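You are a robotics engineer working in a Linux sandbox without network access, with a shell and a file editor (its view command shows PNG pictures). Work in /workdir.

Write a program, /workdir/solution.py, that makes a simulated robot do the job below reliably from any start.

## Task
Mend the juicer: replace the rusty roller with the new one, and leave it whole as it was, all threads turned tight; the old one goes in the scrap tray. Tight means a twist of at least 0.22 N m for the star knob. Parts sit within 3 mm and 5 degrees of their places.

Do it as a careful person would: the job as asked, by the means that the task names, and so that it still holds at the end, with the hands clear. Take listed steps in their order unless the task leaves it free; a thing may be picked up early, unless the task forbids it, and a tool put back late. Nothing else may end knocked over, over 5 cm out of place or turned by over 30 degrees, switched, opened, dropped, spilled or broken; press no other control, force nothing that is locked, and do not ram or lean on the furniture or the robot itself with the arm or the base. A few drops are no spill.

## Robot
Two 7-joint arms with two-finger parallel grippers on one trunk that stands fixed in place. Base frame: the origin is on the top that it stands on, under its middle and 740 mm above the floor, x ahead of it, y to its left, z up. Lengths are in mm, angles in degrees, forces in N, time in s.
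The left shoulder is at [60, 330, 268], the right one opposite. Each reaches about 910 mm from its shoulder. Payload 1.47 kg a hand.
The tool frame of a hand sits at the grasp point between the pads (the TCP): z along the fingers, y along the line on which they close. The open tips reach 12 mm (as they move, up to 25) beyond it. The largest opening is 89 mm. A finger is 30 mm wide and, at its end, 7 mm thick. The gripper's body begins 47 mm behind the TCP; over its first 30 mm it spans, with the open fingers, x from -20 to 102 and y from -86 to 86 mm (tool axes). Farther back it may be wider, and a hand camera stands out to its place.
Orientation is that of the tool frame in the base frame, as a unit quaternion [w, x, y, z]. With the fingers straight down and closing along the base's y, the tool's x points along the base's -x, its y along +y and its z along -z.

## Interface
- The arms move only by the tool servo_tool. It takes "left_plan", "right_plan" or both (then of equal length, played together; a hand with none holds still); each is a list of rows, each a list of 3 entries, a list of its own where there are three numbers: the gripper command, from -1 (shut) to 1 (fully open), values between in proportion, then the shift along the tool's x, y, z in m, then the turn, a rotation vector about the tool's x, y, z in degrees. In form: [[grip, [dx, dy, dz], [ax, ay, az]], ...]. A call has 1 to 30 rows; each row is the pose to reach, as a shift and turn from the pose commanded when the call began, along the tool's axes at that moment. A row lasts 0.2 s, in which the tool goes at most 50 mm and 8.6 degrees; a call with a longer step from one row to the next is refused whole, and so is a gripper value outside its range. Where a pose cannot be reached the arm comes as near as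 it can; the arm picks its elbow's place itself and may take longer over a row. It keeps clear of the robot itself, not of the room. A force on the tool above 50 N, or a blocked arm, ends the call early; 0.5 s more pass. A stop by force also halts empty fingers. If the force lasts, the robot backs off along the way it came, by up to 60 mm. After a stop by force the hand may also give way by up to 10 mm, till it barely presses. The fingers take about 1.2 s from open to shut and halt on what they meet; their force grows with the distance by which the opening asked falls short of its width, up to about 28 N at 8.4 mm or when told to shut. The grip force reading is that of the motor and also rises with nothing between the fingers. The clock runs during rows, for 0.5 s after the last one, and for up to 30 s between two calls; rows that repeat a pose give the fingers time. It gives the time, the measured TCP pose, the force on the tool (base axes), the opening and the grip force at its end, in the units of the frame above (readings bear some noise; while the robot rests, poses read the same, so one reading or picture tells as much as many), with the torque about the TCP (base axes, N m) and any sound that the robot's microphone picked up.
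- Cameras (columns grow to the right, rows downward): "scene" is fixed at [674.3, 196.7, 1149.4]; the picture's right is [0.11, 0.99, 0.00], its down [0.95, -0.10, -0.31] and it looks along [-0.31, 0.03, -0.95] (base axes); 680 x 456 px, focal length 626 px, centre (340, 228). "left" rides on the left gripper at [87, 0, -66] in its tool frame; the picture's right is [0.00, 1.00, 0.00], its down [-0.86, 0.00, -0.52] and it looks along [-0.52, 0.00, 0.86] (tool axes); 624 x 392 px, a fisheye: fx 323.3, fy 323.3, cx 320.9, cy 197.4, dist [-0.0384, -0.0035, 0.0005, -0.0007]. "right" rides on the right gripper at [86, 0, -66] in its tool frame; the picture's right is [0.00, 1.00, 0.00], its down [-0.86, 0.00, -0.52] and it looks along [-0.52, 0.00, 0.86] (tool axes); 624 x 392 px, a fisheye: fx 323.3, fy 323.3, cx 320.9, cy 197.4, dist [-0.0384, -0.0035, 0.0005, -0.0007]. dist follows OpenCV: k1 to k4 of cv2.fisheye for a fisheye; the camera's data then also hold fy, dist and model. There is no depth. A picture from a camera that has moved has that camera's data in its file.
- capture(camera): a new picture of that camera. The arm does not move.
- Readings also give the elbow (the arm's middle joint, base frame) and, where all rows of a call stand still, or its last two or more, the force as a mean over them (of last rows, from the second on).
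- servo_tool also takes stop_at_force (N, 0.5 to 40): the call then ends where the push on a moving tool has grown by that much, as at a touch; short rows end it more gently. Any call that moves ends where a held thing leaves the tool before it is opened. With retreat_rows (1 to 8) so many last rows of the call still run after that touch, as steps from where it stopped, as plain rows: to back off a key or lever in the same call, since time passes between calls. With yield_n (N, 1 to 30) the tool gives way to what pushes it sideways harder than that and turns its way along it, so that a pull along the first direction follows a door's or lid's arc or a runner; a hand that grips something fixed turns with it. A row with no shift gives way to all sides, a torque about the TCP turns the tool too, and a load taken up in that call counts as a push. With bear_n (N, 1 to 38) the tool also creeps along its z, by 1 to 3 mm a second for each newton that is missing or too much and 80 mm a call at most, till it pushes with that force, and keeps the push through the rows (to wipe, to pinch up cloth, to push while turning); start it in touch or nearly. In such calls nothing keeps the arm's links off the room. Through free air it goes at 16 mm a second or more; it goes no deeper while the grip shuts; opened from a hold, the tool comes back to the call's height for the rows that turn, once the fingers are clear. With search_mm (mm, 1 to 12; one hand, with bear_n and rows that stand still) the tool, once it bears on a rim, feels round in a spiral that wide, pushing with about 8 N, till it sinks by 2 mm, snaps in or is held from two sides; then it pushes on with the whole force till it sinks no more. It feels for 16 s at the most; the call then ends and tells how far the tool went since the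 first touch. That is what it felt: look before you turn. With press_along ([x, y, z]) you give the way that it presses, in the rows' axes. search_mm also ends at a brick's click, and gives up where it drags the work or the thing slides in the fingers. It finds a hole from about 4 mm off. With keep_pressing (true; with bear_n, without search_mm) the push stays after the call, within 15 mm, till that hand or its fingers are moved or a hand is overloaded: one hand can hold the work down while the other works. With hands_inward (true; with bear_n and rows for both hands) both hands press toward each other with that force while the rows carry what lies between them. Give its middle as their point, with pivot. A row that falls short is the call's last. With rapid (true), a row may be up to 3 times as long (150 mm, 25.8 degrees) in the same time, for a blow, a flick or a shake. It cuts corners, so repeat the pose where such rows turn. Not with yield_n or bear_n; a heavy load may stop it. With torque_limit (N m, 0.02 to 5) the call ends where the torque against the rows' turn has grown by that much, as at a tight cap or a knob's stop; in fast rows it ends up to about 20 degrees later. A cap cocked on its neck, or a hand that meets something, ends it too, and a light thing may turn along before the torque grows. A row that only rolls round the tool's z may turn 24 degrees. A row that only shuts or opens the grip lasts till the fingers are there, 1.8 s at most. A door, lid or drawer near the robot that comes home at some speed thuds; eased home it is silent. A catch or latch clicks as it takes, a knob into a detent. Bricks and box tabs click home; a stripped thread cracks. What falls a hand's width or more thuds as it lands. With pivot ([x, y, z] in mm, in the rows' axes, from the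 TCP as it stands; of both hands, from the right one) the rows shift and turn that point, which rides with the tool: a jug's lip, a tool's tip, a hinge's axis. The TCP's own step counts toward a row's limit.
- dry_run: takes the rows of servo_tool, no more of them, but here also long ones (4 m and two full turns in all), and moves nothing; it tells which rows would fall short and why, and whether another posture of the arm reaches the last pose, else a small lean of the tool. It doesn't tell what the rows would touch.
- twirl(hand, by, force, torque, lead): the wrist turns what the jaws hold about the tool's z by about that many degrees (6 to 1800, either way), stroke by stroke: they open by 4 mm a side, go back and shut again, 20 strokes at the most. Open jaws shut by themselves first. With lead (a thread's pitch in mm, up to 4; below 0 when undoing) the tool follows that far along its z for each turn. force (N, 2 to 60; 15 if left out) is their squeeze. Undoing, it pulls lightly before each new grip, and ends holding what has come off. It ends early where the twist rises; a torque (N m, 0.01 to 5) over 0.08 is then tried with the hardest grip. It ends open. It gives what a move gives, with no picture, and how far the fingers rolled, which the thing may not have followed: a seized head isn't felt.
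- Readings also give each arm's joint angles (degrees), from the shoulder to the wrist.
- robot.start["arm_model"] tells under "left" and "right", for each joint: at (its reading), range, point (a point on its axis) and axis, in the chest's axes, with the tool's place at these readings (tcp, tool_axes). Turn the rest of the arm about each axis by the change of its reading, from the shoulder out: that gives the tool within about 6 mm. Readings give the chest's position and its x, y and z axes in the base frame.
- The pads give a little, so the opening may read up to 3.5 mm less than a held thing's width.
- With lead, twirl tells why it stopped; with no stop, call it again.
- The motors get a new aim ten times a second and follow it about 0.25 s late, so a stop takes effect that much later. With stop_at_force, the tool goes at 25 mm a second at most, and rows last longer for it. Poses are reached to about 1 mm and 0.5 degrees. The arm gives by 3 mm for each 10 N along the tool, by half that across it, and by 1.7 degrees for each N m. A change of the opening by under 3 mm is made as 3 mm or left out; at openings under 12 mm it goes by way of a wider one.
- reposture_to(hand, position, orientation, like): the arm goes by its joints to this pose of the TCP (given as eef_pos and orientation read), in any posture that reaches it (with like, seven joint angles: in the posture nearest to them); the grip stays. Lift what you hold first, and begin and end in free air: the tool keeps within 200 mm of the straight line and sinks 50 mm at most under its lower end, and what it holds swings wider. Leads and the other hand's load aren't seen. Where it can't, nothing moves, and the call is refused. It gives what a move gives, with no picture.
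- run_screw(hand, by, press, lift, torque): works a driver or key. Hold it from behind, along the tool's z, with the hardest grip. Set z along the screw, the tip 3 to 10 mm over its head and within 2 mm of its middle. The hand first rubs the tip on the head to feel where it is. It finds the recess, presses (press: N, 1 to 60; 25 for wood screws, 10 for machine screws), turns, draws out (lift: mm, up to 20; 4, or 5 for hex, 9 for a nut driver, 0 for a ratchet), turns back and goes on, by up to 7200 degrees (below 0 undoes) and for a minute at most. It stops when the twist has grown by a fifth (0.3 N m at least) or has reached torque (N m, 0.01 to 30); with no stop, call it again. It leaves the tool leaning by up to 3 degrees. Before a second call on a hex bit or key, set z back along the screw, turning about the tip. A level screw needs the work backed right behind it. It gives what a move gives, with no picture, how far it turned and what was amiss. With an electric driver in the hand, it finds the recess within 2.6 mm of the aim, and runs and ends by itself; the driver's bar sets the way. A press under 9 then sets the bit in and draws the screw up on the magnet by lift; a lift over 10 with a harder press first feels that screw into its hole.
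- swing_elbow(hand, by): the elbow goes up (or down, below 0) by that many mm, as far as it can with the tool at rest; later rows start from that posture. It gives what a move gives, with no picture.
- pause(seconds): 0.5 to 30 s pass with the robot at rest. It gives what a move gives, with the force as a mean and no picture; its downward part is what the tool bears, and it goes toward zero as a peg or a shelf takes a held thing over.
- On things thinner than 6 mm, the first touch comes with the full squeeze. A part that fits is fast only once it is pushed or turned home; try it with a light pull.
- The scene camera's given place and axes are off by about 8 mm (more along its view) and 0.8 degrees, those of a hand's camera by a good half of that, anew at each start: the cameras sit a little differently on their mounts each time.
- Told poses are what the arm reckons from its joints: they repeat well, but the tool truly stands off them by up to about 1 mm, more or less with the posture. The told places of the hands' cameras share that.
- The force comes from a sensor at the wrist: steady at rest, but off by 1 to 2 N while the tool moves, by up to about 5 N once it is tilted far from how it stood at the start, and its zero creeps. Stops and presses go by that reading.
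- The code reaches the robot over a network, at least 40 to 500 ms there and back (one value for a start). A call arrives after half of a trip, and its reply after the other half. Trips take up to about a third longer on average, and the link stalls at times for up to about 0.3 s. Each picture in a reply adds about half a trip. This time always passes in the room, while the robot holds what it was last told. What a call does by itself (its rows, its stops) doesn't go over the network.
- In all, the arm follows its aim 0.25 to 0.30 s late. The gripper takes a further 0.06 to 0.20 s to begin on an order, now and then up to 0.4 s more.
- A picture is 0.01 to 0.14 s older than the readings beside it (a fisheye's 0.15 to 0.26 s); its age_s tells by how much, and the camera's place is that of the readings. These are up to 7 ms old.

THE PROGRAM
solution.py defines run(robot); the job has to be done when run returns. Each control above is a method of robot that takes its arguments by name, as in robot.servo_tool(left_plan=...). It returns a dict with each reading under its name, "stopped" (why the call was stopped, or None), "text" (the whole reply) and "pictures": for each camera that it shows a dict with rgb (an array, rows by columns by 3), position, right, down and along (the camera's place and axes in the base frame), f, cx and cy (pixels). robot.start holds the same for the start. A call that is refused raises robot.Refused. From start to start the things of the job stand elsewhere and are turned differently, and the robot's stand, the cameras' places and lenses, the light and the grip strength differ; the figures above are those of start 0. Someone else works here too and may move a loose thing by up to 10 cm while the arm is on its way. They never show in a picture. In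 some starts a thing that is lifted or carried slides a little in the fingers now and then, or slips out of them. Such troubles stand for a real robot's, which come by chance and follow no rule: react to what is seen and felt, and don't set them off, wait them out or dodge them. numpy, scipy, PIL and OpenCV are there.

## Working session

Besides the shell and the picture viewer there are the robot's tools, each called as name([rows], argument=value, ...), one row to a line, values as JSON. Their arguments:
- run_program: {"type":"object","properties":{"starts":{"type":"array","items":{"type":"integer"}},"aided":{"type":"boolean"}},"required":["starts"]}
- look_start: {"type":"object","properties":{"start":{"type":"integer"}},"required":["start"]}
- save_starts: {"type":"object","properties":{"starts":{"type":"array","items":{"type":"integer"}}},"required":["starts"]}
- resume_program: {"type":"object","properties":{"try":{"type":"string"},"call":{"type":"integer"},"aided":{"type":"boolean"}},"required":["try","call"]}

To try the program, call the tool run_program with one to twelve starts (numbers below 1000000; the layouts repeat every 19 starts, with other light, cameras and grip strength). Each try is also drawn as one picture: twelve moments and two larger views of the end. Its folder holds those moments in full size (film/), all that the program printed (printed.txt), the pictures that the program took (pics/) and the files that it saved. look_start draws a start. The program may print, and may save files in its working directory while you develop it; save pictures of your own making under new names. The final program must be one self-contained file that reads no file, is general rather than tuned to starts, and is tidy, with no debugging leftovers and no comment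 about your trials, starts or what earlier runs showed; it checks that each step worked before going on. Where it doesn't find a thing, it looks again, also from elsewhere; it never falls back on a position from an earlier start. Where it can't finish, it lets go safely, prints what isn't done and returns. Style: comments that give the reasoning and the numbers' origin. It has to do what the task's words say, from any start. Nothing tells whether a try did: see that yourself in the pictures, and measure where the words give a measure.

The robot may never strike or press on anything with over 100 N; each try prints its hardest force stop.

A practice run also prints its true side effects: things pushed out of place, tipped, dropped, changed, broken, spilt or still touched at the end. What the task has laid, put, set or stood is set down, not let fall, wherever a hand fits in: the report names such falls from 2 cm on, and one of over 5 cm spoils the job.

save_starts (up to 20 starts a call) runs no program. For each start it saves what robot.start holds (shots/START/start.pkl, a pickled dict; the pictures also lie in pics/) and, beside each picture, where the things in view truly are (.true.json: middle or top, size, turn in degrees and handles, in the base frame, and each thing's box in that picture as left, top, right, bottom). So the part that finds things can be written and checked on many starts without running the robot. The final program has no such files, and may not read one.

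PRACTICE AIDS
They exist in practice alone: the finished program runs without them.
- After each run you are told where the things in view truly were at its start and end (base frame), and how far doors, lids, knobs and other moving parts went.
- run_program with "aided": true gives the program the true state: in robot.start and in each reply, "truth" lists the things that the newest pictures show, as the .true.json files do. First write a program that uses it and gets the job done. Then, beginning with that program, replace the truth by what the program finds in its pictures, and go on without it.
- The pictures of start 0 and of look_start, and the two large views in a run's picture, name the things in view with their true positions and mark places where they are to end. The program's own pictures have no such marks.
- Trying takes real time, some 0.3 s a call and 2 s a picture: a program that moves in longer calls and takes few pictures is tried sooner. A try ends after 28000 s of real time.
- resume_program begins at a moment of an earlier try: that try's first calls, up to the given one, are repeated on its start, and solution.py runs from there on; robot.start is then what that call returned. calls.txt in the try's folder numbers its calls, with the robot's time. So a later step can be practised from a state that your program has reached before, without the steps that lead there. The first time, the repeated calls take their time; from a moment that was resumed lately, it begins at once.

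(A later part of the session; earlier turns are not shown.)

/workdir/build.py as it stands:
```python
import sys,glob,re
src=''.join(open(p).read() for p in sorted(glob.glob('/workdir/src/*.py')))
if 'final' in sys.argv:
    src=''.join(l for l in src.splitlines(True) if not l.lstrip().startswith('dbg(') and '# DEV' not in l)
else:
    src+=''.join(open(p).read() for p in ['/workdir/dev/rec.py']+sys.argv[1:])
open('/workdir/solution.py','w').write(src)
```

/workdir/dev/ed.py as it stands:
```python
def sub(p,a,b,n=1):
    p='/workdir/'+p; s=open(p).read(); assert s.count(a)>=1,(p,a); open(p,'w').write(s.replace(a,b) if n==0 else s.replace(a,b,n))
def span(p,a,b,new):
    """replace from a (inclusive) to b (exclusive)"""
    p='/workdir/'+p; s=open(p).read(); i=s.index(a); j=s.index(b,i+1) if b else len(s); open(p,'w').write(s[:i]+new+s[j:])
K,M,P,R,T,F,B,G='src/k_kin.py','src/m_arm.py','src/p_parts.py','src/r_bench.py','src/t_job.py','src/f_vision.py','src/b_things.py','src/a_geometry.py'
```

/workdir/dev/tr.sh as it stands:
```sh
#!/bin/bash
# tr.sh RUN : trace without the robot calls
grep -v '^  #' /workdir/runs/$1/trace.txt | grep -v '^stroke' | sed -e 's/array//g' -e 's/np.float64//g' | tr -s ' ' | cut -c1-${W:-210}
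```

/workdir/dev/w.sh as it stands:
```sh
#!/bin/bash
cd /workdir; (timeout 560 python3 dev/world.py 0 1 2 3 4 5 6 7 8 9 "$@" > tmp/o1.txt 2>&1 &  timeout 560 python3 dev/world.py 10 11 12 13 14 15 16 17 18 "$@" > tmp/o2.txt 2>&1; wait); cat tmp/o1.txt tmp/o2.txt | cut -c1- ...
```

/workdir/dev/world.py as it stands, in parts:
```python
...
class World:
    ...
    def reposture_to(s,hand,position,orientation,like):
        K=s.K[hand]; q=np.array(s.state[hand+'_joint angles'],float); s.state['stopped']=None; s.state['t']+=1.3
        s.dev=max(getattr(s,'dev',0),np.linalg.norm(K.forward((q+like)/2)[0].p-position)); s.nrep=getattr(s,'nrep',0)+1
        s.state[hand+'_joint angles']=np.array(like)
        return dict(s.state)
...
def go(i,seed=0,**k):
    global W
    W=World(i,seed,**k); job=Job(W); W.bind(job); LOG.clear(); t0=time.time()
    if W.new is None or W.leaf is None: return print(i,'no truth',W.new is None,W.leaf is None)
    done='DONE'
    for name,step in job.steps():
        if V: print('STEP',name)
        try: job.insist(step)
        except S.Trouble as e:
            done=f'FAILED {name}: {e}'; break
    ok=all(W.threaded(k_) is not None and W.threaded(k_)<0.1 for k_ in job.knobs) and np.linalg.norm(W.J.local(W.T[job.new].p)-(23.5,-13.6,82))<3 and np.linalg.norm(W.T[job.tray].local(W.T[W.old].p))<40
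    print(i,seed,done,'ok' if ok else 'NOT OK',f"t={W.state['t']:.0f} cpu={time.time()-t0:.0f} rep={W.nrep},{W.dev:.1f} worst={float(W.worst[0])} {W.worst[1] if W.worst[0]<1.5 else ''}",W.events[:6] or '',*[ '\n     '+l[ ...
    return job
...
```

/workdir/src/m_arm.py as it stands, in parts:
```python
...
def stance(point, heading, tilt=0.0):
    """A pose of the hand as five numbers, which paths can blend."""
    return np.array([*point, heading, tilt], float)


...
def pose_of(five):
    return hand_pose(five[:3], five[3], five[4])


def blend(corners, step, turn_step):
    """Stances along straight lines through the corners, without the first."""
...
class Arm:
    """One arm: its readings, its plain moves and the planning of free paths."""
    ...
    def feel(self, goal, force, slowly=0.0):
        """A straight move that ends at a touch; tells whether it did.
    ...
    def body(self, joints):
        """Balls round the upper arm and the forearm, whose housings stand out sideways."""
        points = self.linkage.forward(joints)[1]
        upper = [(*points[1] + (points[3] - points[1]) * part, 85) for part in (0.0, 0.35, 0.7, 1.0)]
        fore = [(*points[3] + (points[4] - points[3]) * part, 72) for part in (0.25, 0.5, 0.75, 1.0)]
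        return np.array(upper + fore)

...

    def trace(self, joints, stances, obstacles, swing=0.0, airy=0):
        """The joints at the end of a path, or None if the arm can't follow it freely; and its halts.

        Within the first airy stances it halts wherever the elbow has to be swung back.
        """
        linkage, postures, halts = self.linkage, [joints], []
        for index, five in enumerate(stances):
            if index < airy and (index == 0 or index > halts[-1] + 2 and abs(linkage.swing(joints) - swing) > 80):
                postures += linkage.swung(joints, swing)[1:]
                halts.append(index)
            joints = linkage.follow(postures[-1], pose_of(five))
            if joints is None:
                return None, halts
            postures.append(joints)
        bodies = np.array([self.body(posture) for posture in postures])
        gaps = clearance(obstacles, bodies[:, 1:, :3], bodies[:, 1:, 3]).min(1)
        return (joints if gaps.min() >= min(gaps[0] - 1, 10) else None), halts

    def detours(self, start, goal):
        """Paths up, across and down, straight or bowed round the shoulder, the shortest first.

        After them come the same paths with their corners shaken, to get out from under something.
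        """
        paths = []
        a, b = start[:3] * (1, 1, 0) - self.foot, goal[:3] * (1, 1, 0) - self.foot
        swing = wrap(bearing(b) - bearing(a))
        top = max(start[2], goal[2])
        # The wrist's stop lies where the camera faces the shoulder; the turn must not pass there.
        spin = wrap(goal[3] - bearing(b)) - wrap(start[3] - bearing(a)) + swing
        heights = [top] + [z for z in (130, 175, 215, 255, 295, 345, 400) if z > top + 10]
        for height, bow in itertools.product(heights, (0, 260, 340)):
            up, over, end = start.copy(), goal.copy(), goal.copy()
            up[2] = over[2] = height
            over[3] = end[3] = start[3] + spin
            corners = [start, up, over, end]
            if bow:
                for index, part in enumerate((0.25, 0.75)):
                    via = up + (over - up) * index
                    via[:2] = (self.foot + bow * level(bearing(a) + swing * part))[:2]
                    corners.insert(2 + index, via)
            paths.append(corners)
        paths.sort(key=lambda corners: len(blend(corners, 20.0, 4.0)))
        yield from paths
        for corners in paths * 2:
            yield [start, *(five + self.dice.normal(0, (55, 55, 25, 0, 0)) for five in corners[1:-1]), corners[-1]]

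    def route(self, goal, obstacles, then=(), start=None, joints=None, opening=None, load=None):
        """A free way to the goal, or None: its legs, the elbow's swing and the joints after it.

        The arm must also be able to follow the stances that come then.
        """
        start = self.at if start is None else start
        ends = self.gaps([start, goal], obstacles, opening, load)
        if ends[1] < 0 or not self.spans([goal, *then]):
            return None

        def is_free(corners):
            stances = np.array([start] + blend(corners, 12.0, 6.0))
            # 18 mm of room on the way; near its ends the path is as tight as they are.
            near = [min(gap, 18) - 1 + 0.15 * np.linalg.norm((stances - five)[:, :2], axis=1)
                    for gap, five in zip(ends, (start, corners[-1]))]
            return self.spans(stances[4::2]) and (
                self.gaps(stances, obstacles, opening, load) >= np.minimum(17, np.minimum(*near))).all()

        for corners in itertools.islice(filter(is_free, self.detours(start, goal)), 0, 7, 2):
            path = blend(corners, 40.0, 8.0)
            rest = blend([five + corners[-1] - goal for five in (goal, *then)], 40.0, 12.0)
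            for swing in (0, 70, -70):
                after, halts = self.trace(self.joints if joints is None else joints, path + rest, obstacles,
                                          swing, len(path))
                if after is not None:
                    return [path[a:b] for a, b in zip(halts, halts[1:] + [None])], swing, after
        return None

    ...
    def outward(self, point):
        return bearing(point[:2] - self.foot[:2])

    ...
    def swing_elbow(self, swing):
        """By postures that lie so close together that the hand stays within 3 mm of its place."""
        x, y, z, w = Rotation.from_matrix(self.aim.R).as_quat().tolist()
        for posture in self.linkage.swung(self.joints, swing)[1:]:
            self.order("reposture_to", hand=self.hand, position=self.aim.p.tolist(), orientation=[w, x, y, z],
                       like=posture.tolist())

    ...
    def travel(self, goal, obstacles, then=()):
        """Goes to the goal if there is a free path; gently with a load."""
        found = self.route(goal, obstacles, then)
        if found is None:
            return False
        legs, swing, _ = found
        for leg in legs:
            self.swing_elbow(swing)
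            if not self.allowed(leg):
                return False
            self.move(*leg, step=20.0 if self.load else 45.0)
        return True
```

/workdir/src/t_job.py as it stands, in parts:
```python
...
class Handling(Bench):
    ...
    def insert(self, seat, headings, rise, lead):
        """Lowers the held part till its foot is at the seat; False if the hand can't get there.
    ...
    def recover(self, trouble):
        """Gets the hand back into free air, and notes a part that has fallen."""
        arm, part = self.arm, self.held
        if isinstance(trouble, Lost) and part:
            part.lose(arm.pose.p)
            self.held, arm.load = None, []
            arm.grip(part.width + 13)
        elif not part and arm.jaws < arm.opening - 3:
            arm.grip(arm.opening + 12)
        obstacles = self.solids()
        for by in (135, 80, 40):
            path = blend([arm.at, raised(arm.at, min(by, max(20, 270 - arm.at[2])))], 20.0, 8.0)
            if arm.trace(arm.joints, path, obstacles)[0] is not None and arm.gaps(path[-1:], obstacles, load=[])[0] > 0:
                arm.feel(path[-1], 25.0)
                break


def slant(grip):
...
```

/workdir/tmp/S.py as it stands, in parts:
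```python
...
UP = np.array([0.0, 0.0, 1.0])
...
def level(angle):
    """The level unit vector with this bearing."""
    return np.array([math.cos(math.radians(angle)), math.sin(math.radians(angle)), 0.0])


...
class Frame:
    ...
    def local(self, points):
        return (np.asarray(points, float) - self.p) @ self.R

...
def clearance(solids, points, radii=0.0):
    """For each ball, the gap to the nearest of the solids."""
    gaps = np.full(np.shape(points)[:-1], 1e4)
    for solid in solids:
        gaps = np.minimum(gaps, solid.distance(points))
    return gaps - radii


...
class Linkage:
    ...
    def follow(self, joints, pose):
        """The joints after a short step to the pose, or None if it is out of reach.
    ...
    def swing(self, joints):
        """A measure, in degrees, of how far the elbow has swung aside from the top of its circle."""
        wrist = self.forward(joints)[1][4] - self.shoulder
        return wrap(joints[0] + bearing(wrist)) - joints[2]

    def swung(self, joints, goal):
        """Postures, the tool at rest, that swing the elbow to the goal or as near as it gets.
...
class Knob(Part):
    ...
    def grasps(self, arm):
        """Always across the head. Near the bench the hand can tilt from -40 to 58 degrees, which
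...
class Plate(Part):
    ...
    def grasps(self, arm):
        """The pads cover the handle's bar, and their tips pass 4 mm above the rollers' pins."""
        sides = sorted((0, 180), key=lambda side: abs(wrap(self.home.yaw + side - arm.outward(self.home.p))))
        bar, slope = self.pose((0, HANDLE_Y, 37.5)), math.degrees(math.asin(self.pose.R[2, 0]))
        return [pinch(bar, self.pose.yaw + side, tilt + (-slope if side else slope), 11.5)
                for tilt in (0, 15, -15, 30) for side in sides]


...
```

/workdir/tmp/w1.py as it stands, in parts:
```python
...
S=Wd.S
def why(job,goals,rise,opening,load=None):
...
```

```bash
cd /workdir && cat > tmp/w2.py <<'EOF'
from w1 import *
Wd.V=1
o=S.Arm.travel
def tr(s,goal,ob,then=()):
    r=o(s,goal,ob,then); print('  travel',goal,r,s.joints.round(),round(s.linkage.swing(s.joints))); return r
S.Arm.travel=tr
job=Wd.go(int(sys.argv[1])); why(job,job.plate.grasps(job.arm)[:1],55,36); 
print(job.robot.J.local(job.robot.T[job.old].p))
EOF
python3 tmp/w2.py 4 | cut -c1-200 | awk '/STEP lifting/{p=1} p' | uniq | head -60
```

```text
STEP lifting off the cheek plate
  travel [ 316.1 -320.9  227.   -45.     0. ] True [-105.   78.  133.  149.  -46.   99.   98.] -252
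grip cheek plate [ 0.   6.5 49. ] [ 0.  0. -1.]
  travel [ 259.5 -518.9   94.   -45.     0. ] True [-141.  110.  108.  158.  -81.  116.   60.] 52
parked cheek plate 0.0 [-45.   0.]
STEP putting the rusty roller in the scrap tray
  travel [ 164.2 -115.9  230.    27.9    0. ] True [-22. 101. 137. 148. -53. 123. 105.] -113
  travel [ 134.4 -103.8  230.   107.9    0. ] False [-22. 101. 137. 148. -53. 123. 105.] -113
  travel [ 151.5 -104.4  230.    67.9    0. ] False [-22. 101. 137. 148. -53. 123. 105.] -113
  travel [ 134.4 -103.8  280.   107.9    0. ] True [  6. 105. 149. 137. -49. 138.  47.] -89
TROUBLE the rusty roller is out of reach ['scrap']
  travel [ 163.7 -115.9  230.    28.     0. ] True [-23. 100. 137. 148. -52. 122. 104.] -114
  travel [ 133.9 -103.8  230.   108.     0. ] False [-23. 100. 137. 148. -52. 122. 104.] -114
  travel [ 151.  -104.4  230.    68.     0. ] False [-23. 100. 137. 148. -52. 122. 104.] -114
  travel [ 133.9 -103.8  280.   108.     0. ] True [  5. 104. 148. 138. -49. 137.  46.] -90
TROUBLE the rusty roller is out of reach ['scrap']
  travel [ 163.4 -115.6  230.    28.1    0. ] True [-24.  99. 137. 148. -52. 121. 103.] -115
  travel [ 133.6 -103.6  230.   108.1    0. ] False [-24.  99. 137. 148. -52. 121. 103.] -115
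  travel [ 150.7 -104.1  230.    68.1    0. ] False [-24.  99. 137. 148. -52. 121. 103.] -115
  travel [ 133.6 -103.6  280.   108.1    0. ] True [  4. 103. 148. 138. -49. 136.  45.] -90
TROUBLE the rusty roller is out of reach ['scrap']
  travel [ 164.  -115.6  230.    28.     0. ] True [-25.  98. 136. 148. -52. 120. 102.] -116
  travel [ 134.2 -103.6  230.   108.     0. ] False [-25.  98. 136. 148. -52. 120. 102.] -116
  travel [ 151.3 -104.2  230.    68.     0. ] True [-14. 103. 138. 146. -54. 126.  71.] -102
TROUBLE the rusty roller is out of reach ['scrap']
  travel [ 163.9 -115.7  230.    28.     0. ] True [-26.  97. 136. 148. -51. 119. 101.] -117
  travel [ 134.1 -103.6  230.   108.     0. ] False [-26.  97. 136. 148. -51. 119. 101.] -117
  travel [ 151.2 -104.2  230.    68.     0. ] True [-15. 102. 137. 147. -54. 125.  70.] -103
  travel [ 318.4 -351.7  194.3  -75.    20. ] True [-78.  99. 132. 153. -67. 134. 148.] -212
grip rusty roller [-10.9   0.   30.4] [ 0.3 -0.  -0.9]
  travel [ 124.5 -117.4  141.1  150.    42. ] False [-74.  92. 139. 145. -59. 136. 149.] -216
  travel [ 150.  -132.1  121.3  -30.   -30. ] False [-74.  92. 139. 145. -59. 136. 149.] -216
  travel [ 137.1 -124.6  133.7  -30.   -18. ] True [-58. 108. 112. 166. -60.  99. 141.] -140
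tray touch 0.0 [-30. -18.] 18
swung [0. 0. 0.] [0. 0. 0.]
  travel [ 163.4 -115.3  230.    28.1    0. ] True [-28.  95. 136. 149. -51. 116. 100.] -118
  travel [ 133.5 -103.4  230.   108.1    0. ] False [-28.  95. 136. 149. -51. 116. 100.] -118
  travel [ 150.6 -103.9  230.    68.1    0. ] True [-17. 100. 137. 147. -53. 123.  68.] -104
STEP fitting the new roller
  travel [ 482.2 -301.8  174.    62.8  -24. ] True [-39. 106. 127. 110. -93. 153.   2.] -159
grip new roller [ 4.9  0.  32.8] [-0.4 -0.  -0.9]
  travel [ 320.7 -360.2  249.   -75.   -24. ] True [-105.   96.  126.  138.  -42.  107.  121.] -269
depth 0.0 [0. 0. 0.]
STEP putting the cheek plate back
TROUBLE the cheek plate is out of reach ['refit_plate', 'take']
4 0 FAILED putting the cheek plate back: the cheek plate is out of reach NOT OK t=591 cpu=51 rep=47,2.2 worst=-2.7 hand lay_in_tray/let_go/lift/feel/play  
     TROUBLE the rusty roller is out of reach ['scrap'] 
     TROUBLE the cheek plate is out of reach ['refit_plate', 'take']
at [ 320.7 -360.2  350.   -75.   -24. ] [-98.9  84.9 136.6 123.7 -31.3 111.9 124.1] 401 outward -6.605107948168074
[ 260.  -519.4   49.   -45.     0. ] rel -2 r 275.0 [201, 216, np.float64(11.5), np.float64(11.5), array([168.6,  39.8])]
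    [(216, 39, 134, '6/11 q=[-104.  112.  146.  137.  -59.  143.   82.]'), (216, 39, 119, '8/13 q=[-99. 114. 149. 136. -59. 147.  85.]'), (216, 39, 134, '7/12 q=[-104.  111.  146.  137.  -59.  143.   
[-260.   20.   26.]
```

```bash
cd /workdir && python3 tmp/w2.py 4 | cut -c1-200 | awk '/STEP lifting/{exit} 1' | uniq | tail -12; grep "unscrew/roll\|wind_back/roll" runs/016_start6/trace.txt | sed -e 's/.* h=\([^ ]*\) .* q=/\1/' | head -34 | tr -s ' ' | tr '\n' ' '
```

```text
juicer [ 311.5 -325.5    0. ] -45.0 0.7 8 [0. 0. 0.] [0. 0. 0.] coarse off [ 0.6 -0.7  0. ]
rust [1.0, 0.0, 0.0]
STEP taking off the first star knob
  travel [ 252.1 -266.1  216.    18.4    0. ] True [ 14. -59.   3. 162.   3.  77.  -3.] 31
grip star knob [ 0.  0. 30.] [ 0.  0. -1.]
  travel [ 382.2 -170.    75.    26.4    0. ] True [-44. -14.  73. 150.  23.  36. -17.] -87
parked star knob 0.0 [26.4  0. ]
STEP taking off the second star knob
  travel [ 370.9 -384.9  216.   -10.     0. ] True [-118.   60.  125.  143.  -45.   85.   42.] -265
grip star knob [ 0.  0. 30.] [ 0.  0. -1.]
  travel [311.5 -71.   75.   45.8   0. ] True [-53.  29.  96. 148. -43.  44.  32.] -111
parked star knob 0.0 [45.8  0. ]
-116.7[ -7 -62 25 170 23 72 114] 153.8[ 55 -68 -34 168 -33 78 -105] -116.7[ -9 -64 26 169 24 73 113] 153.7[ 54 -67 -34 168 -32 77 -106] -116.9[-10 -64 26 169 25 74 112] 153.7[ 53 -67 -32 168 -31 77 -107] -116.8[-11 -65 28 169 26 75 111] 153.5[ 53 -67 -32 168 -30 77 -107] -116.9[-12 -65 28 168 26 75 111] 153.7[ 52 -66 -32 168 -29 76 -108] -116.7[-13 -65 29 168 27 76 109] 153.8[ 51 -66 -31 168 -29 76 -108] -116.7[-14 -66 29 168 27 76 109] 153.7[ 51 -66 -30 168 -28 76 -109] -116.8[-14 -66 30 168 28 77 109] 153.3[ 50 -65 -29 168 -27 76 -109] -145.2[-14 -26 3 154 2 52 133] 125.4[ 38 -37 -46 152 -30 60 -111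] -145.4[-15 -27 4 153 3 53 133] 125.3[ 37 -37 -45 152 -29 60 -111] -145.4[-15 -27 5 153 3 53 133] 125.1[ 36 -36 -44 152 -28 59 -112] -145.2[-16 -27 6 153 3 54 133] 125.3[ 35 -35 -43 152 -27 59 -113] -145.3[-19 -27 8 153 4 54 131] 125.1[ 34 -35 -42 152 -26 59 -113] -145.4[-19 -27 9 152 5 55 131] 125.0[ 33 -35 -41 152 -26 59 -113] -145.3[-20 -27 10 152 5 54 131] 125.1[ 33 -35 -41 152 -26 59 -114] -145.2[-20 -28 10 152 6 55 130] 125.0[ 32 -34 -40 151 -25 59 -114] 153.2[ 55 -68 -34 168 -32 79 -105] 153.2[ 55 -68 -34 168 -32 78 -105] 
```

```bash
cd /workdir && cat > tmp/w3.py <<'EOF'
from w1 import *
o=S.Arm.trace; n=[0]
def tr(s,joints,stances,ob,swing=0.,airy=0):
    r=o(s,joints,stances,ob,swing,airy)
    if airy and abs(stances[airy-1][0]-371)<2 and n[0]<4:
        n[0]+=1; print('trace',swing,r,[ (q.round(),round(s.linkage.swing(q))) for q in s.linkage.swung(joints,swing)])
        q=s.linkage.swung(joints,swing)[-1]
        for f in stances:
            q=s.linkage.follow(q,S.pose_of(f))
            if q is None: break
            b=s.body(q)[1:]; print('   ',f,q.round(),round(s.linkage.swing(q)),S.clearance(ob,b[:,:3],b[:,3]).min().round())
    return r
S.Arm.trace=tr
job=Wd.go(4)
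EOF
python3 tmp/w3.py | cut -c1-300 | head -24
```

```text
trace 0 (array([-118.5,   59.8,  117.6,  148.6,  -51.7,   77.3,   43.2]), [0, 3, 6, 9]) [(array([-86.,  16., 110., 149., -25.,  39.,  19.]), -174)]
    [ 382.2 -170.   117.8   26.4    0. ] [-91.  23. 117. 147. -28.  47.  21.] -188 140.0
    [ 382.2 -170.   150.5   26.4    0. ] [-94.  28. 123. 145. -29.  55.  23.] -196 171.0
    [ 382.2 -170.   183.2   26.4    0. ] [-96.  31. 127. 142. -28.  61.  23.] -202 199.0
    [ 382.2 -170.   216.    26.4    0. ] [-96.  33. 130. 138. -27.  67.  23.] -206 200.0
    [ 380.3 -205.8  216.    20.3    0. ] [-102.   38.  131.  141.  -29.   69.   27.] -219 203.0
    [ 378.4 -241.6  216.    14.3    0. ] [-108.   42.  132.  143.  -31.   71.   29.] -232 206.0
    [ 376.5 -277.4  216.     8.2    0. ] [-114.   45.  132.  144.  -33.   73.   31.] -245 209.0
    [ 374.6 -313.3  216.     2.1    0. ] [-119.   48.  132.  145.  -35.   75.   33.] -257 211.0
    [ 372.8 -349.1  216.    -3.9    0. ] [-124.   49.  131.  145.  -36.   76.   34.] -268 214.0
    [ 370.9 -384.9  216.   -10.     0. ] [-128.   51.  130.  144.  -38.   77.   34.] -277 216.0
    [ 370.9 -384.9  188.5  -10.     0. ] [-128.   50.  126.  147.  -40.   73.   35.] -274 208.0
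    [ 370.9 -384.9  161.   -10.     0. ] [-127.   48.  122.  150.  -43.   68.   35.] -270 182.0
trace 0 (array([-118.5,   59.8,  117.6,  148.6,  -51.7,   77.3,   43.2]), [0, 3, 6, 9]) [(array([-86.,  16., 110., 149., -25.,  39.,  19.]), -174)]
    [ 382.2 -170.   117.8   26.4    0. ] [-91.  23. 117. 147. -28.  47.  21.] -188 140.0
    [ 382.2 -170.   150.5   26.4    0. ] [-94.  28. 123. 145. -29.  55.  23.] -196 171.0
    [ 382.2 -170.   183.2   26.4    0. ] [-96.  31. 127. 142. -28.  61.  23.] -202 199.0
    [ 382.2 -170.   216.    26.4    0. ] [-96.  33. 130. 138. -27.  67.  23.] -206 200.0
    [ 380.3 -205.8  216.    20.3    0. ] [-102.   38.  131.  141.  -29.   69.   27.] -219 203.0
    [ 378.4 -241.6  216.    14.3    0. ] [-108.   42.  132.  143.  -31.   71.   29.] -232 206.0
    [ 376.5 -277.4  216.     8.2    0. ] [-114.   45.  132.  144.  -33.   73.   31.] -245 209.0
    [ 374.6 -313.3  216.     2.1    0. ] [-119.   48.  132.  145.  -35.   75.   33.] -257 211.0
    [ 372.8 -349.1  216.    -3.9    0. ] [-124.   49.  131.  145.  -36.   76.   34.] -268 214.0
    [ 370.9 -384.9  216.   -10.     0. ] [-128.   51.  130.  144.  -38.   77.   34.] -277 216.0
```

```bash
cd /workdir && python3 - <<'EOF'
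import sys; sys.path.insert(0,'dev')
from ed import *
span(M,"    def trace(","    def detours(",'''    def trace(self, joints, stances, obstacles, swing=0.0, airy=-1):
        """The joints at the end of a path, or None if the arm can't follow it freely; and its halts.

        Before and after its first airy stances it halts to swing the elbow, and between them if need be.
        """
        linkage, postures, halts = self.linkage, [joints], []
        for index, five in enumerate(stances):
            if index <= airy and (index in (0, airy) or index > halts[-1] + 2 and abs(linkage.swing(joints) - swing) > 65):
                postures += linkage.swung(joints, swing)[1:]
                halts.append(index)
            joints = linkage.follow(postures[-1], pose_of(five))
            # With its third joint beyond 90 degrees, the shoulder is about to turn over.
            if joints is None or abs(joints[2]) > 90 > abs(postures[0][2]):
                return None, halts
            postures.append(joints)
        bodies = np.array([self.body(posture) for posture in postures])
        gaps = clearance(obstacles, bodies[:, 1:, :3], bodies[:, 1:, 3]).min(1)
        return (joints if gaps.min() >= min(gaps[0] - 1, 10) else None), halts

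''')
sub(M,'''            rest = blend([five + corners[-1] - goal for five in (goal, *then)], 40.0, 12.0)
            for swing in (0, 70, -70):''','''            rest = [corners[-1]] + blend([five + corners[-1] - goal for five in (goal, *then)], 40.0, 12.0)
            for swing in (0, 60, -60):''')
sub(M,"zip(halts, halts[1:] + [None])]","zip(halts, halts[1:])]")
sub(M,'''step=20.0 if self.load else 45.0)
        return True''','''step=20.0 if self.load else 45.0)
        self.swing_elbow(swing)
        return True

    def unwind(self, obstacles):
        """A shoulder that has turned over comes back as the arm reaches far out with its elbow aside."""
        for by in (0, 20, -20, 40, -40, 60, -60):
            heading = self.outward(self.at) + by
            if abs(self.joints[2]) > 90:
                self.travel(stance(self.foot + 560 * level(heading) + 300 * UP, heading), obstacles)''')
sub(T,'''                arm.feel(path[-1], 25.0)
                break
''','''                arm.feel(path[-1], 25.0)
                break
        arm.unwind(obstacles)
''')
sub('dev/world.py',"s.dev=max(","s.q3=max(getattr(s,'q3',0),abs(q[2])*(hand==s.job.arm.hand and s.job.views!=[])); s.dev=max(")
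sub('dev/world.py',"rep={W.nrep},{W.dev:.1f}","rep={W.nrep},{W.dev:.1f},{W.q3:.0f}")
EOF
dev/w.sh
```

```text
0 0 DONE ok t=878 cpu=12 rep=78,2.0,55 worst=3.5  
1 0 DONE ok t=816 cpu=16 rep=52,1.7,29 worst=3.6  
2 0 DONE ok t=764 cpu=10 rep=39,2.9,33 worst=1.7  
3 0 DONE ok t=812 cpu=10 rep=63,2.3,33 worst=3.3  
4 0 DONE ok t=814 cpu=9 rep=80,2.1,62 worst=3.6  
5 0 DONE ok t=824 cpu=9 rep=86,2.2,53 worst=2.0  
6 0 DONE ok t=823 cpu=9 rep=89,1.8,60 worst=2.9  
7 0 DONE ok t=826 cpu=16 rep=62,2.0,37 worst=4.0  
8 0 DONE ok t=839 cpu=11 rep=78,2.2,50 worst=4.0  
9 0 DONE ok t=850 cpu=12 rep=84,3.2,76 worst=3.1  
10 0 DONE ok t=827 cpu=8 rep=88,2.0,51 worst=4.0  
11 0 DONE ok t=852 cpu=9 rep=105,1.8,59 worst=3.3  
12 0 DONE ok t=756 cpu=9 rep=39,2.0,32 worst=4.0  
13 0 DONE ok t=758 cpu=10 rep=40,2.0,34 worst=3.6  
14 0 DONE ok t=845 cpu=10 rep=97,2.3,57 worst=4.0  
15 0 DONE ok t=776 cpu=10 rep=48,1.7,30 worst=4.0  
16 0 DONE ok t=773 cpu=9 rep=49,1.6,32 worst=4.0  
17 0 DONE ok t=817 cpu=15 rep=54,2.0,32 worst=4.0  
18 0 DONE ok t=809 cpu=11 rep=52,2.0,32 worst=4.0  
```

```bash
cd /workdir && python3 build.py
```

```text
(no output)
```

run_program(starts=[5,7,9,17], aided=true)

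```text
start 5: the program ran to its end; ended at 1028 s after 539 calls; force stops 0; side effects: none; picture: runs/019_start5/film.png
truly, at the start (base frame, mm): roller middle [285.0, -318.0, 82.0], turned -45.0 degrees; roller middle [435.0, -395.0, 41.0], turned -27.0 degrees; roller middle [330.0, -306.0, 82.0], turned -45.0 degrees; green cheek plate middle [316.0, -321.0, 145.0], turned -45.0 degrees; star knob middle [252.0, -266.0, 145.0], turned -45.0 degrees; star knob middle [370.0, -385.0, 145.0], turned -45.0 degrees; rusty roller middle [318.0, -352.0, 82.0], turned -45.0 degrees; cane scrap top [141.0, -127.0, 4.0], turned -45.0 degrees; scrap tray middle [141.0, -127.0, 18.0], turned -45.0 degrees
truly, at the end (base frame, mm): roller middle [284.0, -318.0, 82.0], turned -45.0 degrees; roller middle [318.0, -351.0, 82.0], turned 116.0 degrees; roller middle [330.0, -306.0, 82.0], turned -45.0 degrees; green cheek plate middle [316.0, -321.0, 145.0], turned -45.0 degrees; star knob middle [252.0, -266.0, 145.0], turned 172.0 degrees; star knob middle [370.0, -385.0, 145.0], turned 169.0 degrees; rusty roller middle [135.0, -122.0, 26.0], turned 45.0 degrees; cane scrap top [142.0, -128.0, 4.0], turned -45.0 degrees; scrap tray middle [142.0, -128.0, 18.0], turned -45.0 degrees
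The juicer is mended, and the rusty roller is in the scrap tray.

start 7: the program ran to its end; ended at 666 s after 313 calls; force stops 0; side effects: none; picture: runs/019_start7/film.png
truly, at the start (base frame, mm): roller middle [247.0, 281.0, 82.0], turned -135.0 degrees; roller middle [184.0, 5.0, 22.0], turned -139.0 degrees; roller middle [259.0, 235.0, 82.0], turned -135.0 degrees; green cheek plate middle [245.0, 250.0, 145.0], turned -135.0 degrees; star knob middle [300.0, 314.0, 145.0], turned -135.0 degrees; star knob middle [181.0, 195.0, 145.0], turned -135.0 degrees; rusty roller middle [214.0, 248.0, 82.0], turned -135.0 degrees; cane scrap top [438.0, 424.0, 4.0], turned -135.0 degrees; leaflet middle [448.0, 19.0, 133.0], turned -143.0 degrees; scrap tray middle [438.0, 424.0, 18.0], turned -135.0 degrees
truly, at the end (base frame, mm): roller middle [247.0, 281.0, 82.0], turned -135.0 degrees; roller middle [184.0, 5.0, 22.0], turned -139.0 degrees; roller middle [259.0, 236.0, 82.0], turned -135.0 degrees; green cheek plate middle [259.0, 519.0, 22.0], turned -135.0 degrees; star knob middle [353.0, 170.0, 14.0], turned 68.0 degrees; star knob middle [424.0, 240.0, 14.0], turned 130.0 degrees; rusty roller middle [435.0, 425.0, 26.0], turned 135.0 degrees; cane scrap top [438.0, 424.0, 4.0], turned -135.0 degrees; leaflet middle [448.0, 19.0, 133.0], turned -143.0 degrees; scrap tray middle [438.0, 424.0, 18.0], turned -135.0 degrees
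Stopped, because the new roller is out of reach. Not done: fitting the new roller; putting the cheek plate back; tightening the first star knob; tightening the second star knob; seeing that the rusty roller is still in the tray.

start 9: the program ran to its end; ended at 1184 s after 665 calls; force stops 0; side effects: none; picture: runs/019_start9/film.png
truly, at the start (base frame, mm): roller middle [285.0, -318.0, 82.0], turned -45.0 degrees; roller middle [499.0, -583.0, 22.0], turned 173.0 degrees; roller middle [330.0, -306.0, 82.0], turned -45.0 degrees; green cheek plate middle [316.0, -321.0, 145.0], turned -45.0 degrees; star knob middle [252.0, -266.0, 145.0], turned -45.0 degrees; star knob middle [370.0, -385.0, 145.0], turned -45.0 degrees; rusty roller middle [318.0, -352.0, 82.0], turned -45.0 degrees; cane scrap top [141.0, -127.0, 4.0], turned -45.0 degrees; leaflet middle [537.0, -71.0, 133.0], turned -28.0 degrees; scrap tray middle [141.0, -127.0, 18.0], turned -45.0 degrees
truly, at the end (base frame, mm): roller middle [285.0, -318.0, 82.0], turned -45.0 degrees; roller middle [318.0, -352.0, 82.0], turned -131.0 degrees; roller middle [330.0, -306.0, 82.0], turned -45.0 degrees; green cheek plate middle [316.0, -320.0, 145.0], turned -45.0 degrees; star knob middle [252.0, -266.0, 145.0], turned 178.0 degrees; star knob middle [370.0, -385.0, 145.0], turned 159.0 degrees; rusty roller middle [137.0, -123.0, 26.0], turned -135.0 degrees; cane scrap top [143.0, -128.0, 4.0], turned -45.0 degrees; scrap tray middle [143.0, -128.0, 18.0], turned -45.0 degrees; leaflet middle [537.0, -71.0, 133.0], turned -28.0 degrees
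The juicer is mended, and the rusty roller is in the scrap tray.

start 17: the program ran to its end; ended at 960 s after 481 calls; force stops 0; side effects: none; picture: runs/019_start17/film.png
truly, at the start (base frame, mm): roller middle [318.0, 281.0, 82.0], turned -135.0 degrees; roller middle [147.0, 185.0, 22.0], turned 26.0 degrees; roller middle [330.0, 235.0, 82.0], turned -135.0 degrees; green cheek plate middle [316.0, 250.0, 145.0], turned -135.0 degrees; star knob middle [371.0, 314.0, 145.0], turned -135.0 degrees; star knob middle [252.0, 195.0, 145.0], turned -135.0 degrees; rusty roller middle [285.0, 248.0, 82.0], turned -135.0 degrees; cane scrap top [509.0, 424.0, 4.0], turned -135.0 degrees; leaflet middle [608.0, 140.0, 133.0], turned -115.0 degrees; scrap tray middle [509.0, 424.0, 18.0], turned -135.0 degrees
truly, at the end (base frame, mm): roller middle [318.0, 281.0, 82.0], turned -135.0 degrees; roller middle [285.0, 248.0, 82.0], turned 131.0 degrees; roller middle [330.0, 235.0, 82.0], turned -135.0 degrees; green cheek plate middle [315.0, 250.0, 145.0], turned -135.0 degrees; star knob middle [371.0, 314.0, 145.0], turned 86.0 degrees; star knob middle [252.0, 195.0, 145.0], turned 75.0 degrees; rusty roller middle [509.0, 430.0, 26.0], turned 135.0 degrees; cane scrap top [509.0, 424.0, 4.0], turned -135.0 degrees; scrap tray middle [509.0, 424.0, 18.0], turned -135.0 degrees; leaflet middle [608.0, 140.0, 133.0], turned -115.0 degrees
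The juicer is mended, and the rusty roller is in the scrap tray.
```

```bash
cd /workdir && cat > dev/st.sh <<'EOF'
#!/bin/bash
# st.sh RUN 'from regex' 'to regex'
/workdir/dev/tr.sh $1 | awk -v a="$2" -v b="$3" '$0~a{p=1} p&&b!=""&&$0~b{exit} p' | sed -e 's/\[ /[/g' -e 's/ \]/]/g' -e 's/ ,/,/g' -e 's/\([0-9]\.[0-9][0-9]\)[0-9]*/\1/g' -e 's/^locate //' | uniq
EOF
chmod +x dev/st.sh; for s in 5 9 17; do echo "== $s"; dev/st.sh 019_start$s "STEP fitting" "STEP putting the cheek"; grep -h TROUBLE runs/019_start$s/trace.txt; done; echo == 7;  dev/st.sh 019_start7 "STEP fitting" | head -8; grep -h "^locate new" runs/019_start7/trace.txt | head -1
```

```text
== 5
STEP fitting the new roller
block 2 0 [] None None 
block 3 0 [] None None 
block 3 2 [0.85, 0.21] (([220.03, 19.97, 0.]), ([0., 0., 1.]), -0.1) None 
new roller 1 5 [0.77, 0.28, 0.15, 0.14, 0.08] (([137.53, 39., 41.17]), ([-0.81, -0.01, 0.58]), -179.1) 0.3 err [0.8 -1.1 0.2] roller tilt 53
new roller 1 4 [0.74, 0.27, 0.15, 0.07] (([137.45, 38.37, 41.17]), ([-0.81, -0., 0.58]), -179.9) 0.6 err [0.3 -1.5 0.2] roller tilt 53
grip new roller [-15.72 0. 23.37] [0.81 -0. -0.59]
 held err [1.28 0.5 0.17] tilt 53 slant -54.1
in hand new roller [0. 0. -3.5] 0.36 | [-0.49 -0.79 -2.17] [0.21 -0.42 0.] 0.73
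 held err [2.51 -1.33 -1.4] tilt 1 slant -53.6
in hand new roller [0. 0. -0.23] 0.73 | [-0.18 -0.08 0.17] [0.01 0.01 0.] 0.75
 held err [1.86 -1.33 -1.32] tilt 1 slant -53.6
depth -1.41 [-0.01 -0. -1.41]
new roller 1 5 [0.66, 0.48, 0.17, 0.11, 0.05] (([220.28, 19.95, 65.]), ([0., 0., 1.]), 45.0) 0.2 err [-1.2 -1.1 -1.] roller tilt 0
new roller 1 4 [0.58, 0.42, 0.23, 0.22] (([220.26, 19.81, 65.]), ([0., 0., 1.]), 44.9) 0.1 err [-1.3 -1.2 -1.] roller tilt 0
grip new roller [-0.4 0. 32.9] [-0. -0. -1.]
 held err [0.87 -1.07 -0.99] tilt 0 slant 0.0
in hand new roller [0. 0. 0.1] 0.44 | [1.91 -0.56 2.23] [0.12 0.59 0.02] 0.7
 held err [-1.33 -0.88 0.63] tilt 0 slant -0.6
in hand new roller [0. 0. 0.34] 0.73 | [0.03 -0.05 0.32] [-0.11 -0.14 -0.01] 0.7
 held err [-1.24 -0.17 1.47] tilt 0 slant -0.6
depth 1.68 [0.2 -0.1 1.68]
new roller 1 1 [0.37] (([22.92, -13.9, 82.]), ([0., 0., 1.]), -30.0) 0.2 err [-0.6 -1.3 -0.] roller tilt 0
== 9
STEP fitting the new roller
new roller 1 5 [0.3, 0.3, 0.08, 0.07, 0.0] (([315.61, -49.18, 22.]), ([-0.6, 0.8, 0.]), -150.2) 0.6 err [0.2 -0.3 0.] roller tilt 90
new roller 1 4 [0.3, 0.3, 0.08, 0.07] (([316.54, -47.32, 22.]), ([0.56, -0.83, 0.]), -138.6) 2.1 err [2.1 0.3 0.] roller tilt 90
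grip new roller [-0.93 0. 12.43] [-0.62 -0. -0.79]
 held err [0.33 0.36 0.42] tilt 90 slant 38.1
in hand new roller [0. 0. -1.38] 0.59 | [0.1 0.46 -1.54] [0.11 0.42 -0.03] 0.8
 held err [-0.5 -0.8 1.09] tilt 178 slant 37.7
in hand new roller [0. 0. 0.08] 0.77 | [0.41 0.01 0.28] [-0.06 0.21 -0.] 0.77
 held err [-0.37 -0.91 1.2] tilt 178 slant 37.7
depth 2.07 [-0.42 0.13 2.08]
new roller 1 5 [0.72, 0.55, 0.22, 0.13, 0.08] (([219.3, 19.88, 65.]), ([0., 0., 1.]), 45.0) 1.0 err [-1. -0.4 -1.] roller tilt 180
new roller 1 5 [0.67, 0.41, 0.27, 0.14, 0.12] (([219.09, 19.74, 65.]), ([0., 0., 1.]), 44.9) 0.3 err [-1.2 -0.3 -1.] roller tilt 180
grip new roller [-0.58 0. 33.3] [0. -0. -1.]
 held err [1.07 -0.95 -0.99] tilt 180 slant -0.2
in hand new roller [0. 0. -3.8] 0.64 | [0.62 0.25 -3.42] [-0.07 -0.31 -0.01] 0.67
 held err [0.27 -0.04 0.41] tilt 179 slant -0.2
in hand new roller [0. 0. -0.24] 0.57 | [0.91 0.21 0.54] [-0.1 -0.22 -0.01] 0.73
 held err [0.28 -0.08 0.37] tilt 179 slant -0.2
depth 0.66 [-0.36 0.15 0.67]
new roller 1 1 [0.39] (([23.49, -13.49, 82.]), ([0., 0., 1.]), -30.0) 0.1 err [0.1 0.7 -0.] roller tilt 180
TROUBLE something caught on the way up ['scrap', 'lay_in_tray', 'let_go', 'lift']
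TROUBLE the robot refused an order (it found no way there; nothing moved) ['scrap', 'lay_in_tray', 'travel', 'swing_elbow', 'order']
TROUBLE the thing slipped out of the fingers ['refit_plate', 'insert', 'go_above', 'travel', 'move', 'play', 'call']
== 17
STEP fitting the new roller
new roller 1 4 [0.16, 0.16, 0.12, 0.0] (([165.2, -66.84, 22.]), ([-0.32, -0.95, 0.]), -20.1) 0.1 err [0. -0.1 0.] roller tilt 90
new roller 2 20 [0.43, 0.42, 0.38, 0.37, 0.37] (([164.87, -66.27, 22.]), ([0.31, 0.95, 0.]), 152.8) None err [0.7 -0.3 0.] roller tilt 90
new roller 3 21 [0.36, 0.36, 0.3, 0.3, 0.21] (([165.14, -66.46, 22.]), ([0.32, 0.95, 0.]), 157.6) 0.3 err [0.4 -0.3 0.] roller tilt 90
new roller 1 4 [0.2, 0.2, 0.16, 0.06] (([165.3, -66.85, 22.]), ([0.32, 0.95, 0.]), 157.8) 0.4 err [-0. -0.2 0.] roller tilt 90
new roller 2 20 [0.43, 0.4, 0.38, 0.38, 0.37] (([164.82, -66.28, 22.]), ([0.32, 0.95, 0.]), 159.3) None err [0.7 -0.2 0.] roller tilt 90
new roller 3 21 [0.37, 0.36, 0.32, 0.32, 0.21] (([165.2, -66.37, 22.]), ([0.32, 0.95, 0.]), 147.8) 0.4 err [0.4 -0.4 0.] roller tilt 90
new roller 1 4 [0.16, 0.14, 0.13, 0.06] (([168.74, -68.61, 22.]), ([-0.42, -0.91, 0.]), -40.6) 4.2 err [-3.7 -1.3 -0.] roller tilt 90
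new roller 1 3 [0.23, 0.19, 0.0] (([166.02, -62.85, 22.]), ([0.32, 0.95, 0.]), 149.2) 3.6 err [2.3 -3.5 0.] roller tilt 90
grip new roller [0.09 0. 12.1] [0.91 0. -0.42]
 held err [-0.49 0.01 0.23] tilt 90 slant -64.9
in hand new roller [0. 0. -1.56] 0.32 | [-1.23 -0.18 0.09] [0.1 -0.1 -0.] 0.73
 held err [0.67 -0.56 1.38] tilt 180 slant -64.8
in hand new roller [0. 0. 0.37] 0.73 | [0.19 -0.14 0.11] [0.03 0. 0.01] 0.74
 held err [0.25 -0.36 1.6] tilt 180 slant -64.8
depth 1.80 [0.18 0.16 1.8]
new roller 1 5 [0.78, 0.54, 0.13, 0.07, 0.07] (([219., 20.29, 65.]), ([0., 0., 1.]), 134.9) 1.2 err [-0.5 0.2 -1.] roller tilt 180
new roller 1 4 [0.69, 0.52, 0.16, 0.12] (([218.83, 19.83, 65.]), ([0., 0., 1.]), 134.8) 0.5 err [-0.7 0.7 -1.] roller tilt 180
grip new roller [0.39 0. 32.8] [-0. -0. -1.]
 held err [0.89 -0.05 -1.] tilt 180 slant 0.1
in hand new roller [0. 0. 1.45] 0.38 | [0.06 0.34 1.75] [-0.61 -0.89 0.02] 0.7
 held err [0.57 -0.17 0.76] tilt 180 slant 1.0
in hand new roller [0. 0. -0.06] 0.5 | [1.02 0.19 0.51] [-0.31 -0.24 0.] 0.66
 held err [0.98 0.57 0.48] tilt 179 slant 1.0
depth 0.89 [-0.36 -0.01 0.89]
new roller 1 1 [0.6] (([24.06, -13.71, 82.]), ([0., 0., 1.]), -30.0) 0.4 err [-0.5 -0.9 -0.] roller tilt 180
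== 7
STEP fitting the new roller
new roller 1 5 [0.19, 0.19, 0.1, 0.09, 0.0] (([206.06, 133.42, 22.]), ([0., -1., 0.]), -31.7) 11.4 err [4.6 9.7 -0.] roller tilt 90
new roller 2 20 [0.31, 0.27, 0.27, 0.22, 0.18] (([216.37, 136.88, 22.]), ([-0.07, -1., 0.]), -16.9) None err [-0.3 -0.1 -0.] roller tilt 90
new roller 3 21 [0.29, 0.29, 0.25, 0.25, 0.22] (([216.5, 136.7, 22.]), ([-0.07, -1., 0.]), -9.2) 0.2 err [-0.5 -0. -0.] roller tilt 90
new roller 3 20 [0.36, 0.31, 0.3, 0.27, 0.25] (([216.26, 136.6, 22.]), ([-0.07, -1., 0.]), -18.3) None err [-0.4 0.2 -0.] roller tilt 90
new roller 3 21 [0.29, 0.29, 0.24, 0.24, 0.22] (([216.28, 136.7, 22.]), ([-0.07, -1., 0.]), -8.5) 0.1 err [-0.3 0.1 -0.] roller tilt 90
new roller 3 20 [0.36, 0.32, 0.32, 0.32, 0.29] (([216.31, 136.66, 22.]), ([0.07, 1., 0.]), 147.7) None err [-0.4 0.1 0.] roller tilt 90
new roller 3 21 [0.29, 0.29, 0.24, 0.24, 0.22] (([216.35, 136.59, 22.]), ([0.07, 1., 0.]), 163.2) 0.1 err [-0.5 0.2 0.] roller tilt 90
locate new roller 8 19 [0.36, 0.26, 0.25, 0.24, 0.24] (array([217.  , 136.55,  22.16]), array([-0.07, -1.  ,  0.  ]), 178.7) None err [-0.9 -0.3  0.2] roller tilt 90
```

```bash
cd /workdir && cat dev/logs.py dev/vt.py; grep -n "capture" runs/019_start7/trace.txt | awk -F'#' '{print $2}' | cut -d' ' -f1,5- | tail -22 | tr '\n' ';'; echo;  grep -n "capture" runs/019_start17/trace.txt | awk -F'#' '{print $2}' | cut -d' ' -f1,5- | sed -n '22,42p' | tr '\n' ';'
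```

```text
import pickle,cv2,numpy as np,sys,glob
def load(d):
    out=[]; f=open(glob.glob(f'/workdir/runs/{d}/log.pkl')[0],'rb')
    while True:
        try: e=pickle.load(f)
        except (EOFError,pickle.UnpicklingError): break
        for p in (e[2].get('pictures') or {}).values():
            p['rgb']=cv2.imdecode(np.frombuffer(p.pop('png'),np.uint8),1)
        out.append(e)
    return out
def shots(d):
    """(call number, tag, camera, picture, last readings, truth)"""
    L=load(d); last=L[0][2]; out=[]
    for n,(name,k,rep,tag) in enumerate(L):
        if 'left_eef_pos' in rep and name!='dry_run': last=rep
        if name=='capture': out.append((n,tag,k['camera'],rep['pictures'][k['camera']],last,rep.get('truth')))
    return L[0][2],out
def sheet(ims,out,cols=3,k=1.0):
    r=[]
    for t,im in ims:
        im=cv2.resize(im[:,:,::-1].copy(),(int(624*k),int(392*k)),interpolation=cv2.INTER_CUBIC if k>1 else cv2.INTER_AREA)
        cv2.putText(im,t,(8,20),0,0.6,(0,255,255),2); r.append(im)
    while len(r)%cols: r.append(np.zeros_like(r[0]))
    cv2.imwrite(out,np.vstack([np.hstack(r[i:i+cols]) for i in range(0,len(r),cols)]))
if __name__=='__main__':
    d=sys.argv[1]; sel=sys.argv[4:]
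    _,S=shots(d)
    if len(sel)==1 and '-' in sel[0]: a,b=map(int,sel[0].split('-')); sel=[str(i) for i in range(a,b+1)]
    sheet([(f'{n} {tag}',p['rgb']) for n,tag,c,p,_,_ in S if not sel or str(n) in sel or tag in sel],'/workdir/tmp/a.png',int(sys.argv[2]),float(sys.argv[3]))
import sys; sys.path[:0]=['/workdir','/workdir/dev','/workdir/tmp']
import glob,time
exec(''.join(open(p).read() for p in sorted(glob.glob('/workdir/src/*.py'))))
from logs import *
np.set_printoptions(precision=2,suppress=True,linewidth=170)
def toolof(r,h):
    w,x,y,z=r[h+'_orientation']; return Frame(r[h+'_eef_pos'],Rotation.from_quat([x,y,z,w]).as_matrix())
def mkview(s,mount=None):
    n,tag,c,p,r,t=s
    v=View(p,mount,placed(finger_solids(r[c+'_opening']),toolof(r,c)) if c!='scene' else ()); v.n=n; v.tag=tag; v.truth=t
    if c!='scene': v.tool=toolof(r,c)
    return v
def trueJ(T):
    pl=[x for x in T if x['name']=='green cheek plate'][0]
    return upright(np.array(pl['centre'])-turn(UP,pl['yaw'])@[0,6.4,145],pl['yaw'])
def draw(v,solids,scenery,k=3,allp=False,reach=3,crop=None):
    im=cv2.resize(v.rgb.astype('u1'),None,fx=k,fy=k,interpolation=cv2.INTER_CUBIC)
    f=lambda p:tuple(int(x) for x in np.round((p+0.5)*k-0.5))
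    if allp:
        for s in solids:
            for p in v.project(edges(s,v.camera.p,2.0)[0]): cv2.circle(im,f(p),1,(255,0,255),-1)
        return im
    pts,px,n,st=expected_edges(v,solids,scenery)
    if len(pts):
        sh,ok=seek_edges(v,px,n,st,reach)
        for p,nn,s,o in zip(px,n,sh,ok):
            cv2.circle(im,f(p),1,(0,255,255) if o and abs(s)<1.2 else (255,0,0),-1)
    if crop and len(pts):
        lo=np.maximum(px.min(0)-crop,0)*k; hi=(px.max(0)+crop)*k; im=im[int(lo[1]):int(hi[1]),int(lo[0]):int(hi[0])]
    return im
def tile(ims,out='/workdir/tmp/a.png',cols=2,size=None):
    H=size[1] if size else max(i.shape[0] for i in ims); W=size[0] if size else max(i.shape[1] for i in ims); r=[]
    for i in ims:
        if size:
            k=min(W/i.shape[1],H/i.shape[0]); i=cv2.resize(i,(int(i.shape[1]*k),int(i.shape[0]*k)),interpolation=cv2.INTER_AREA)
        z=np.zeros((H,W,3),'u1'); z[:i.shape[0],:i.shape[1]]=i; r.append(z)
    while len(r)%cols: r.append(r[0]*0)
    cv2.imwrite(out,np.vstack([np.hstack(r[i:i+cols]) for i in range(0,len(r),cols)])[:,:,::-1])
RUNS=['011_start0','011_start1','011_start2','011_start3','010_start5','010_start7','011_start8','011_start9','011_start13','011_start14','011_start17','011_start18']
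import re
def calib(d):
    l=[x for x in open(f'/workdir/runs/{d}/trace.txt') if x.startswith('juicer')][0]
    n=[float(x) for x in re.findall(r'-?\d+\.?\d*(?:e-?\d+)?',l)]
    return upright(n[:3],n[3]),Frame(n[6:9],Rotation.from_rotvec(n[9:12],degrees=True).as_matrix())
216 check_tray/find_tray/look_down_on/look;228 fit_new_roller/reach_for/descend/look;238 reach_for/seek/look_down_on/look;241 reach_for/seek/look_down_on/look;245 seek/inspect/look_down_on/look;248 seek/inspect/look_down_on/look;251 seek/inspect/look_down_on/look;255 reach_for/seek/look_down_on/look;258 seek/inspect/look_down_on/look;262 seek/inspect/look_down_on/look;265 seek/inspect/look_down_on/look;269 reach_for/seek/look_down_on/look;274 seek/inspect/look_down_on/look;277 seek/inspect/look_down_on/look;281 seek/inspect/look_down_on/look;286 reach_for/seek/look_down_on/look;289 reach_for/seek/look_down_on/look;292 reach_for/seek/look_down_on/look;296 reach_for/seek/look_down_on/look;299 seek/inspect/look_down_on/look;302 seek/inspect/look_down_on/look;306 seek/inspect/look_down_on/look;
194 scrap/lay_in_tray/look;201 check_tray/find_tray/look_down_on/look;204 check_tray/find_tray/look_down_on/look;208 fit_new_roller/reach_for/descend/look;212 reach_for/seek/look_down_on/look;216 reach_for/seek/look_down_on/look;220 seek/inspect/look_down_on/look;223 seek/inspect/look_down_on/look;227 seek/inspect/look_down_on/look;230 fit_new_roller/reach_for/descend/look;235 reach_for/seek/look_down_on/look;239 reach_for/seek/look_down_on/look;243 seek/inspect/look_down_on/look;246 seek/inspect/look_down_on/look;251 seek/inspect/look_down_on/look;254 fit_new_roller/reach_for/descend/look;256 fit_new_roller/reach_for/descend/look;275 stand_in_block/insert/check_grip/look;277 stand_in_block/insert/check_grip/look;291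 fit_new_roller/reach_for/descend/look;293 fit_new_roller/reach_for/descend/look;
```

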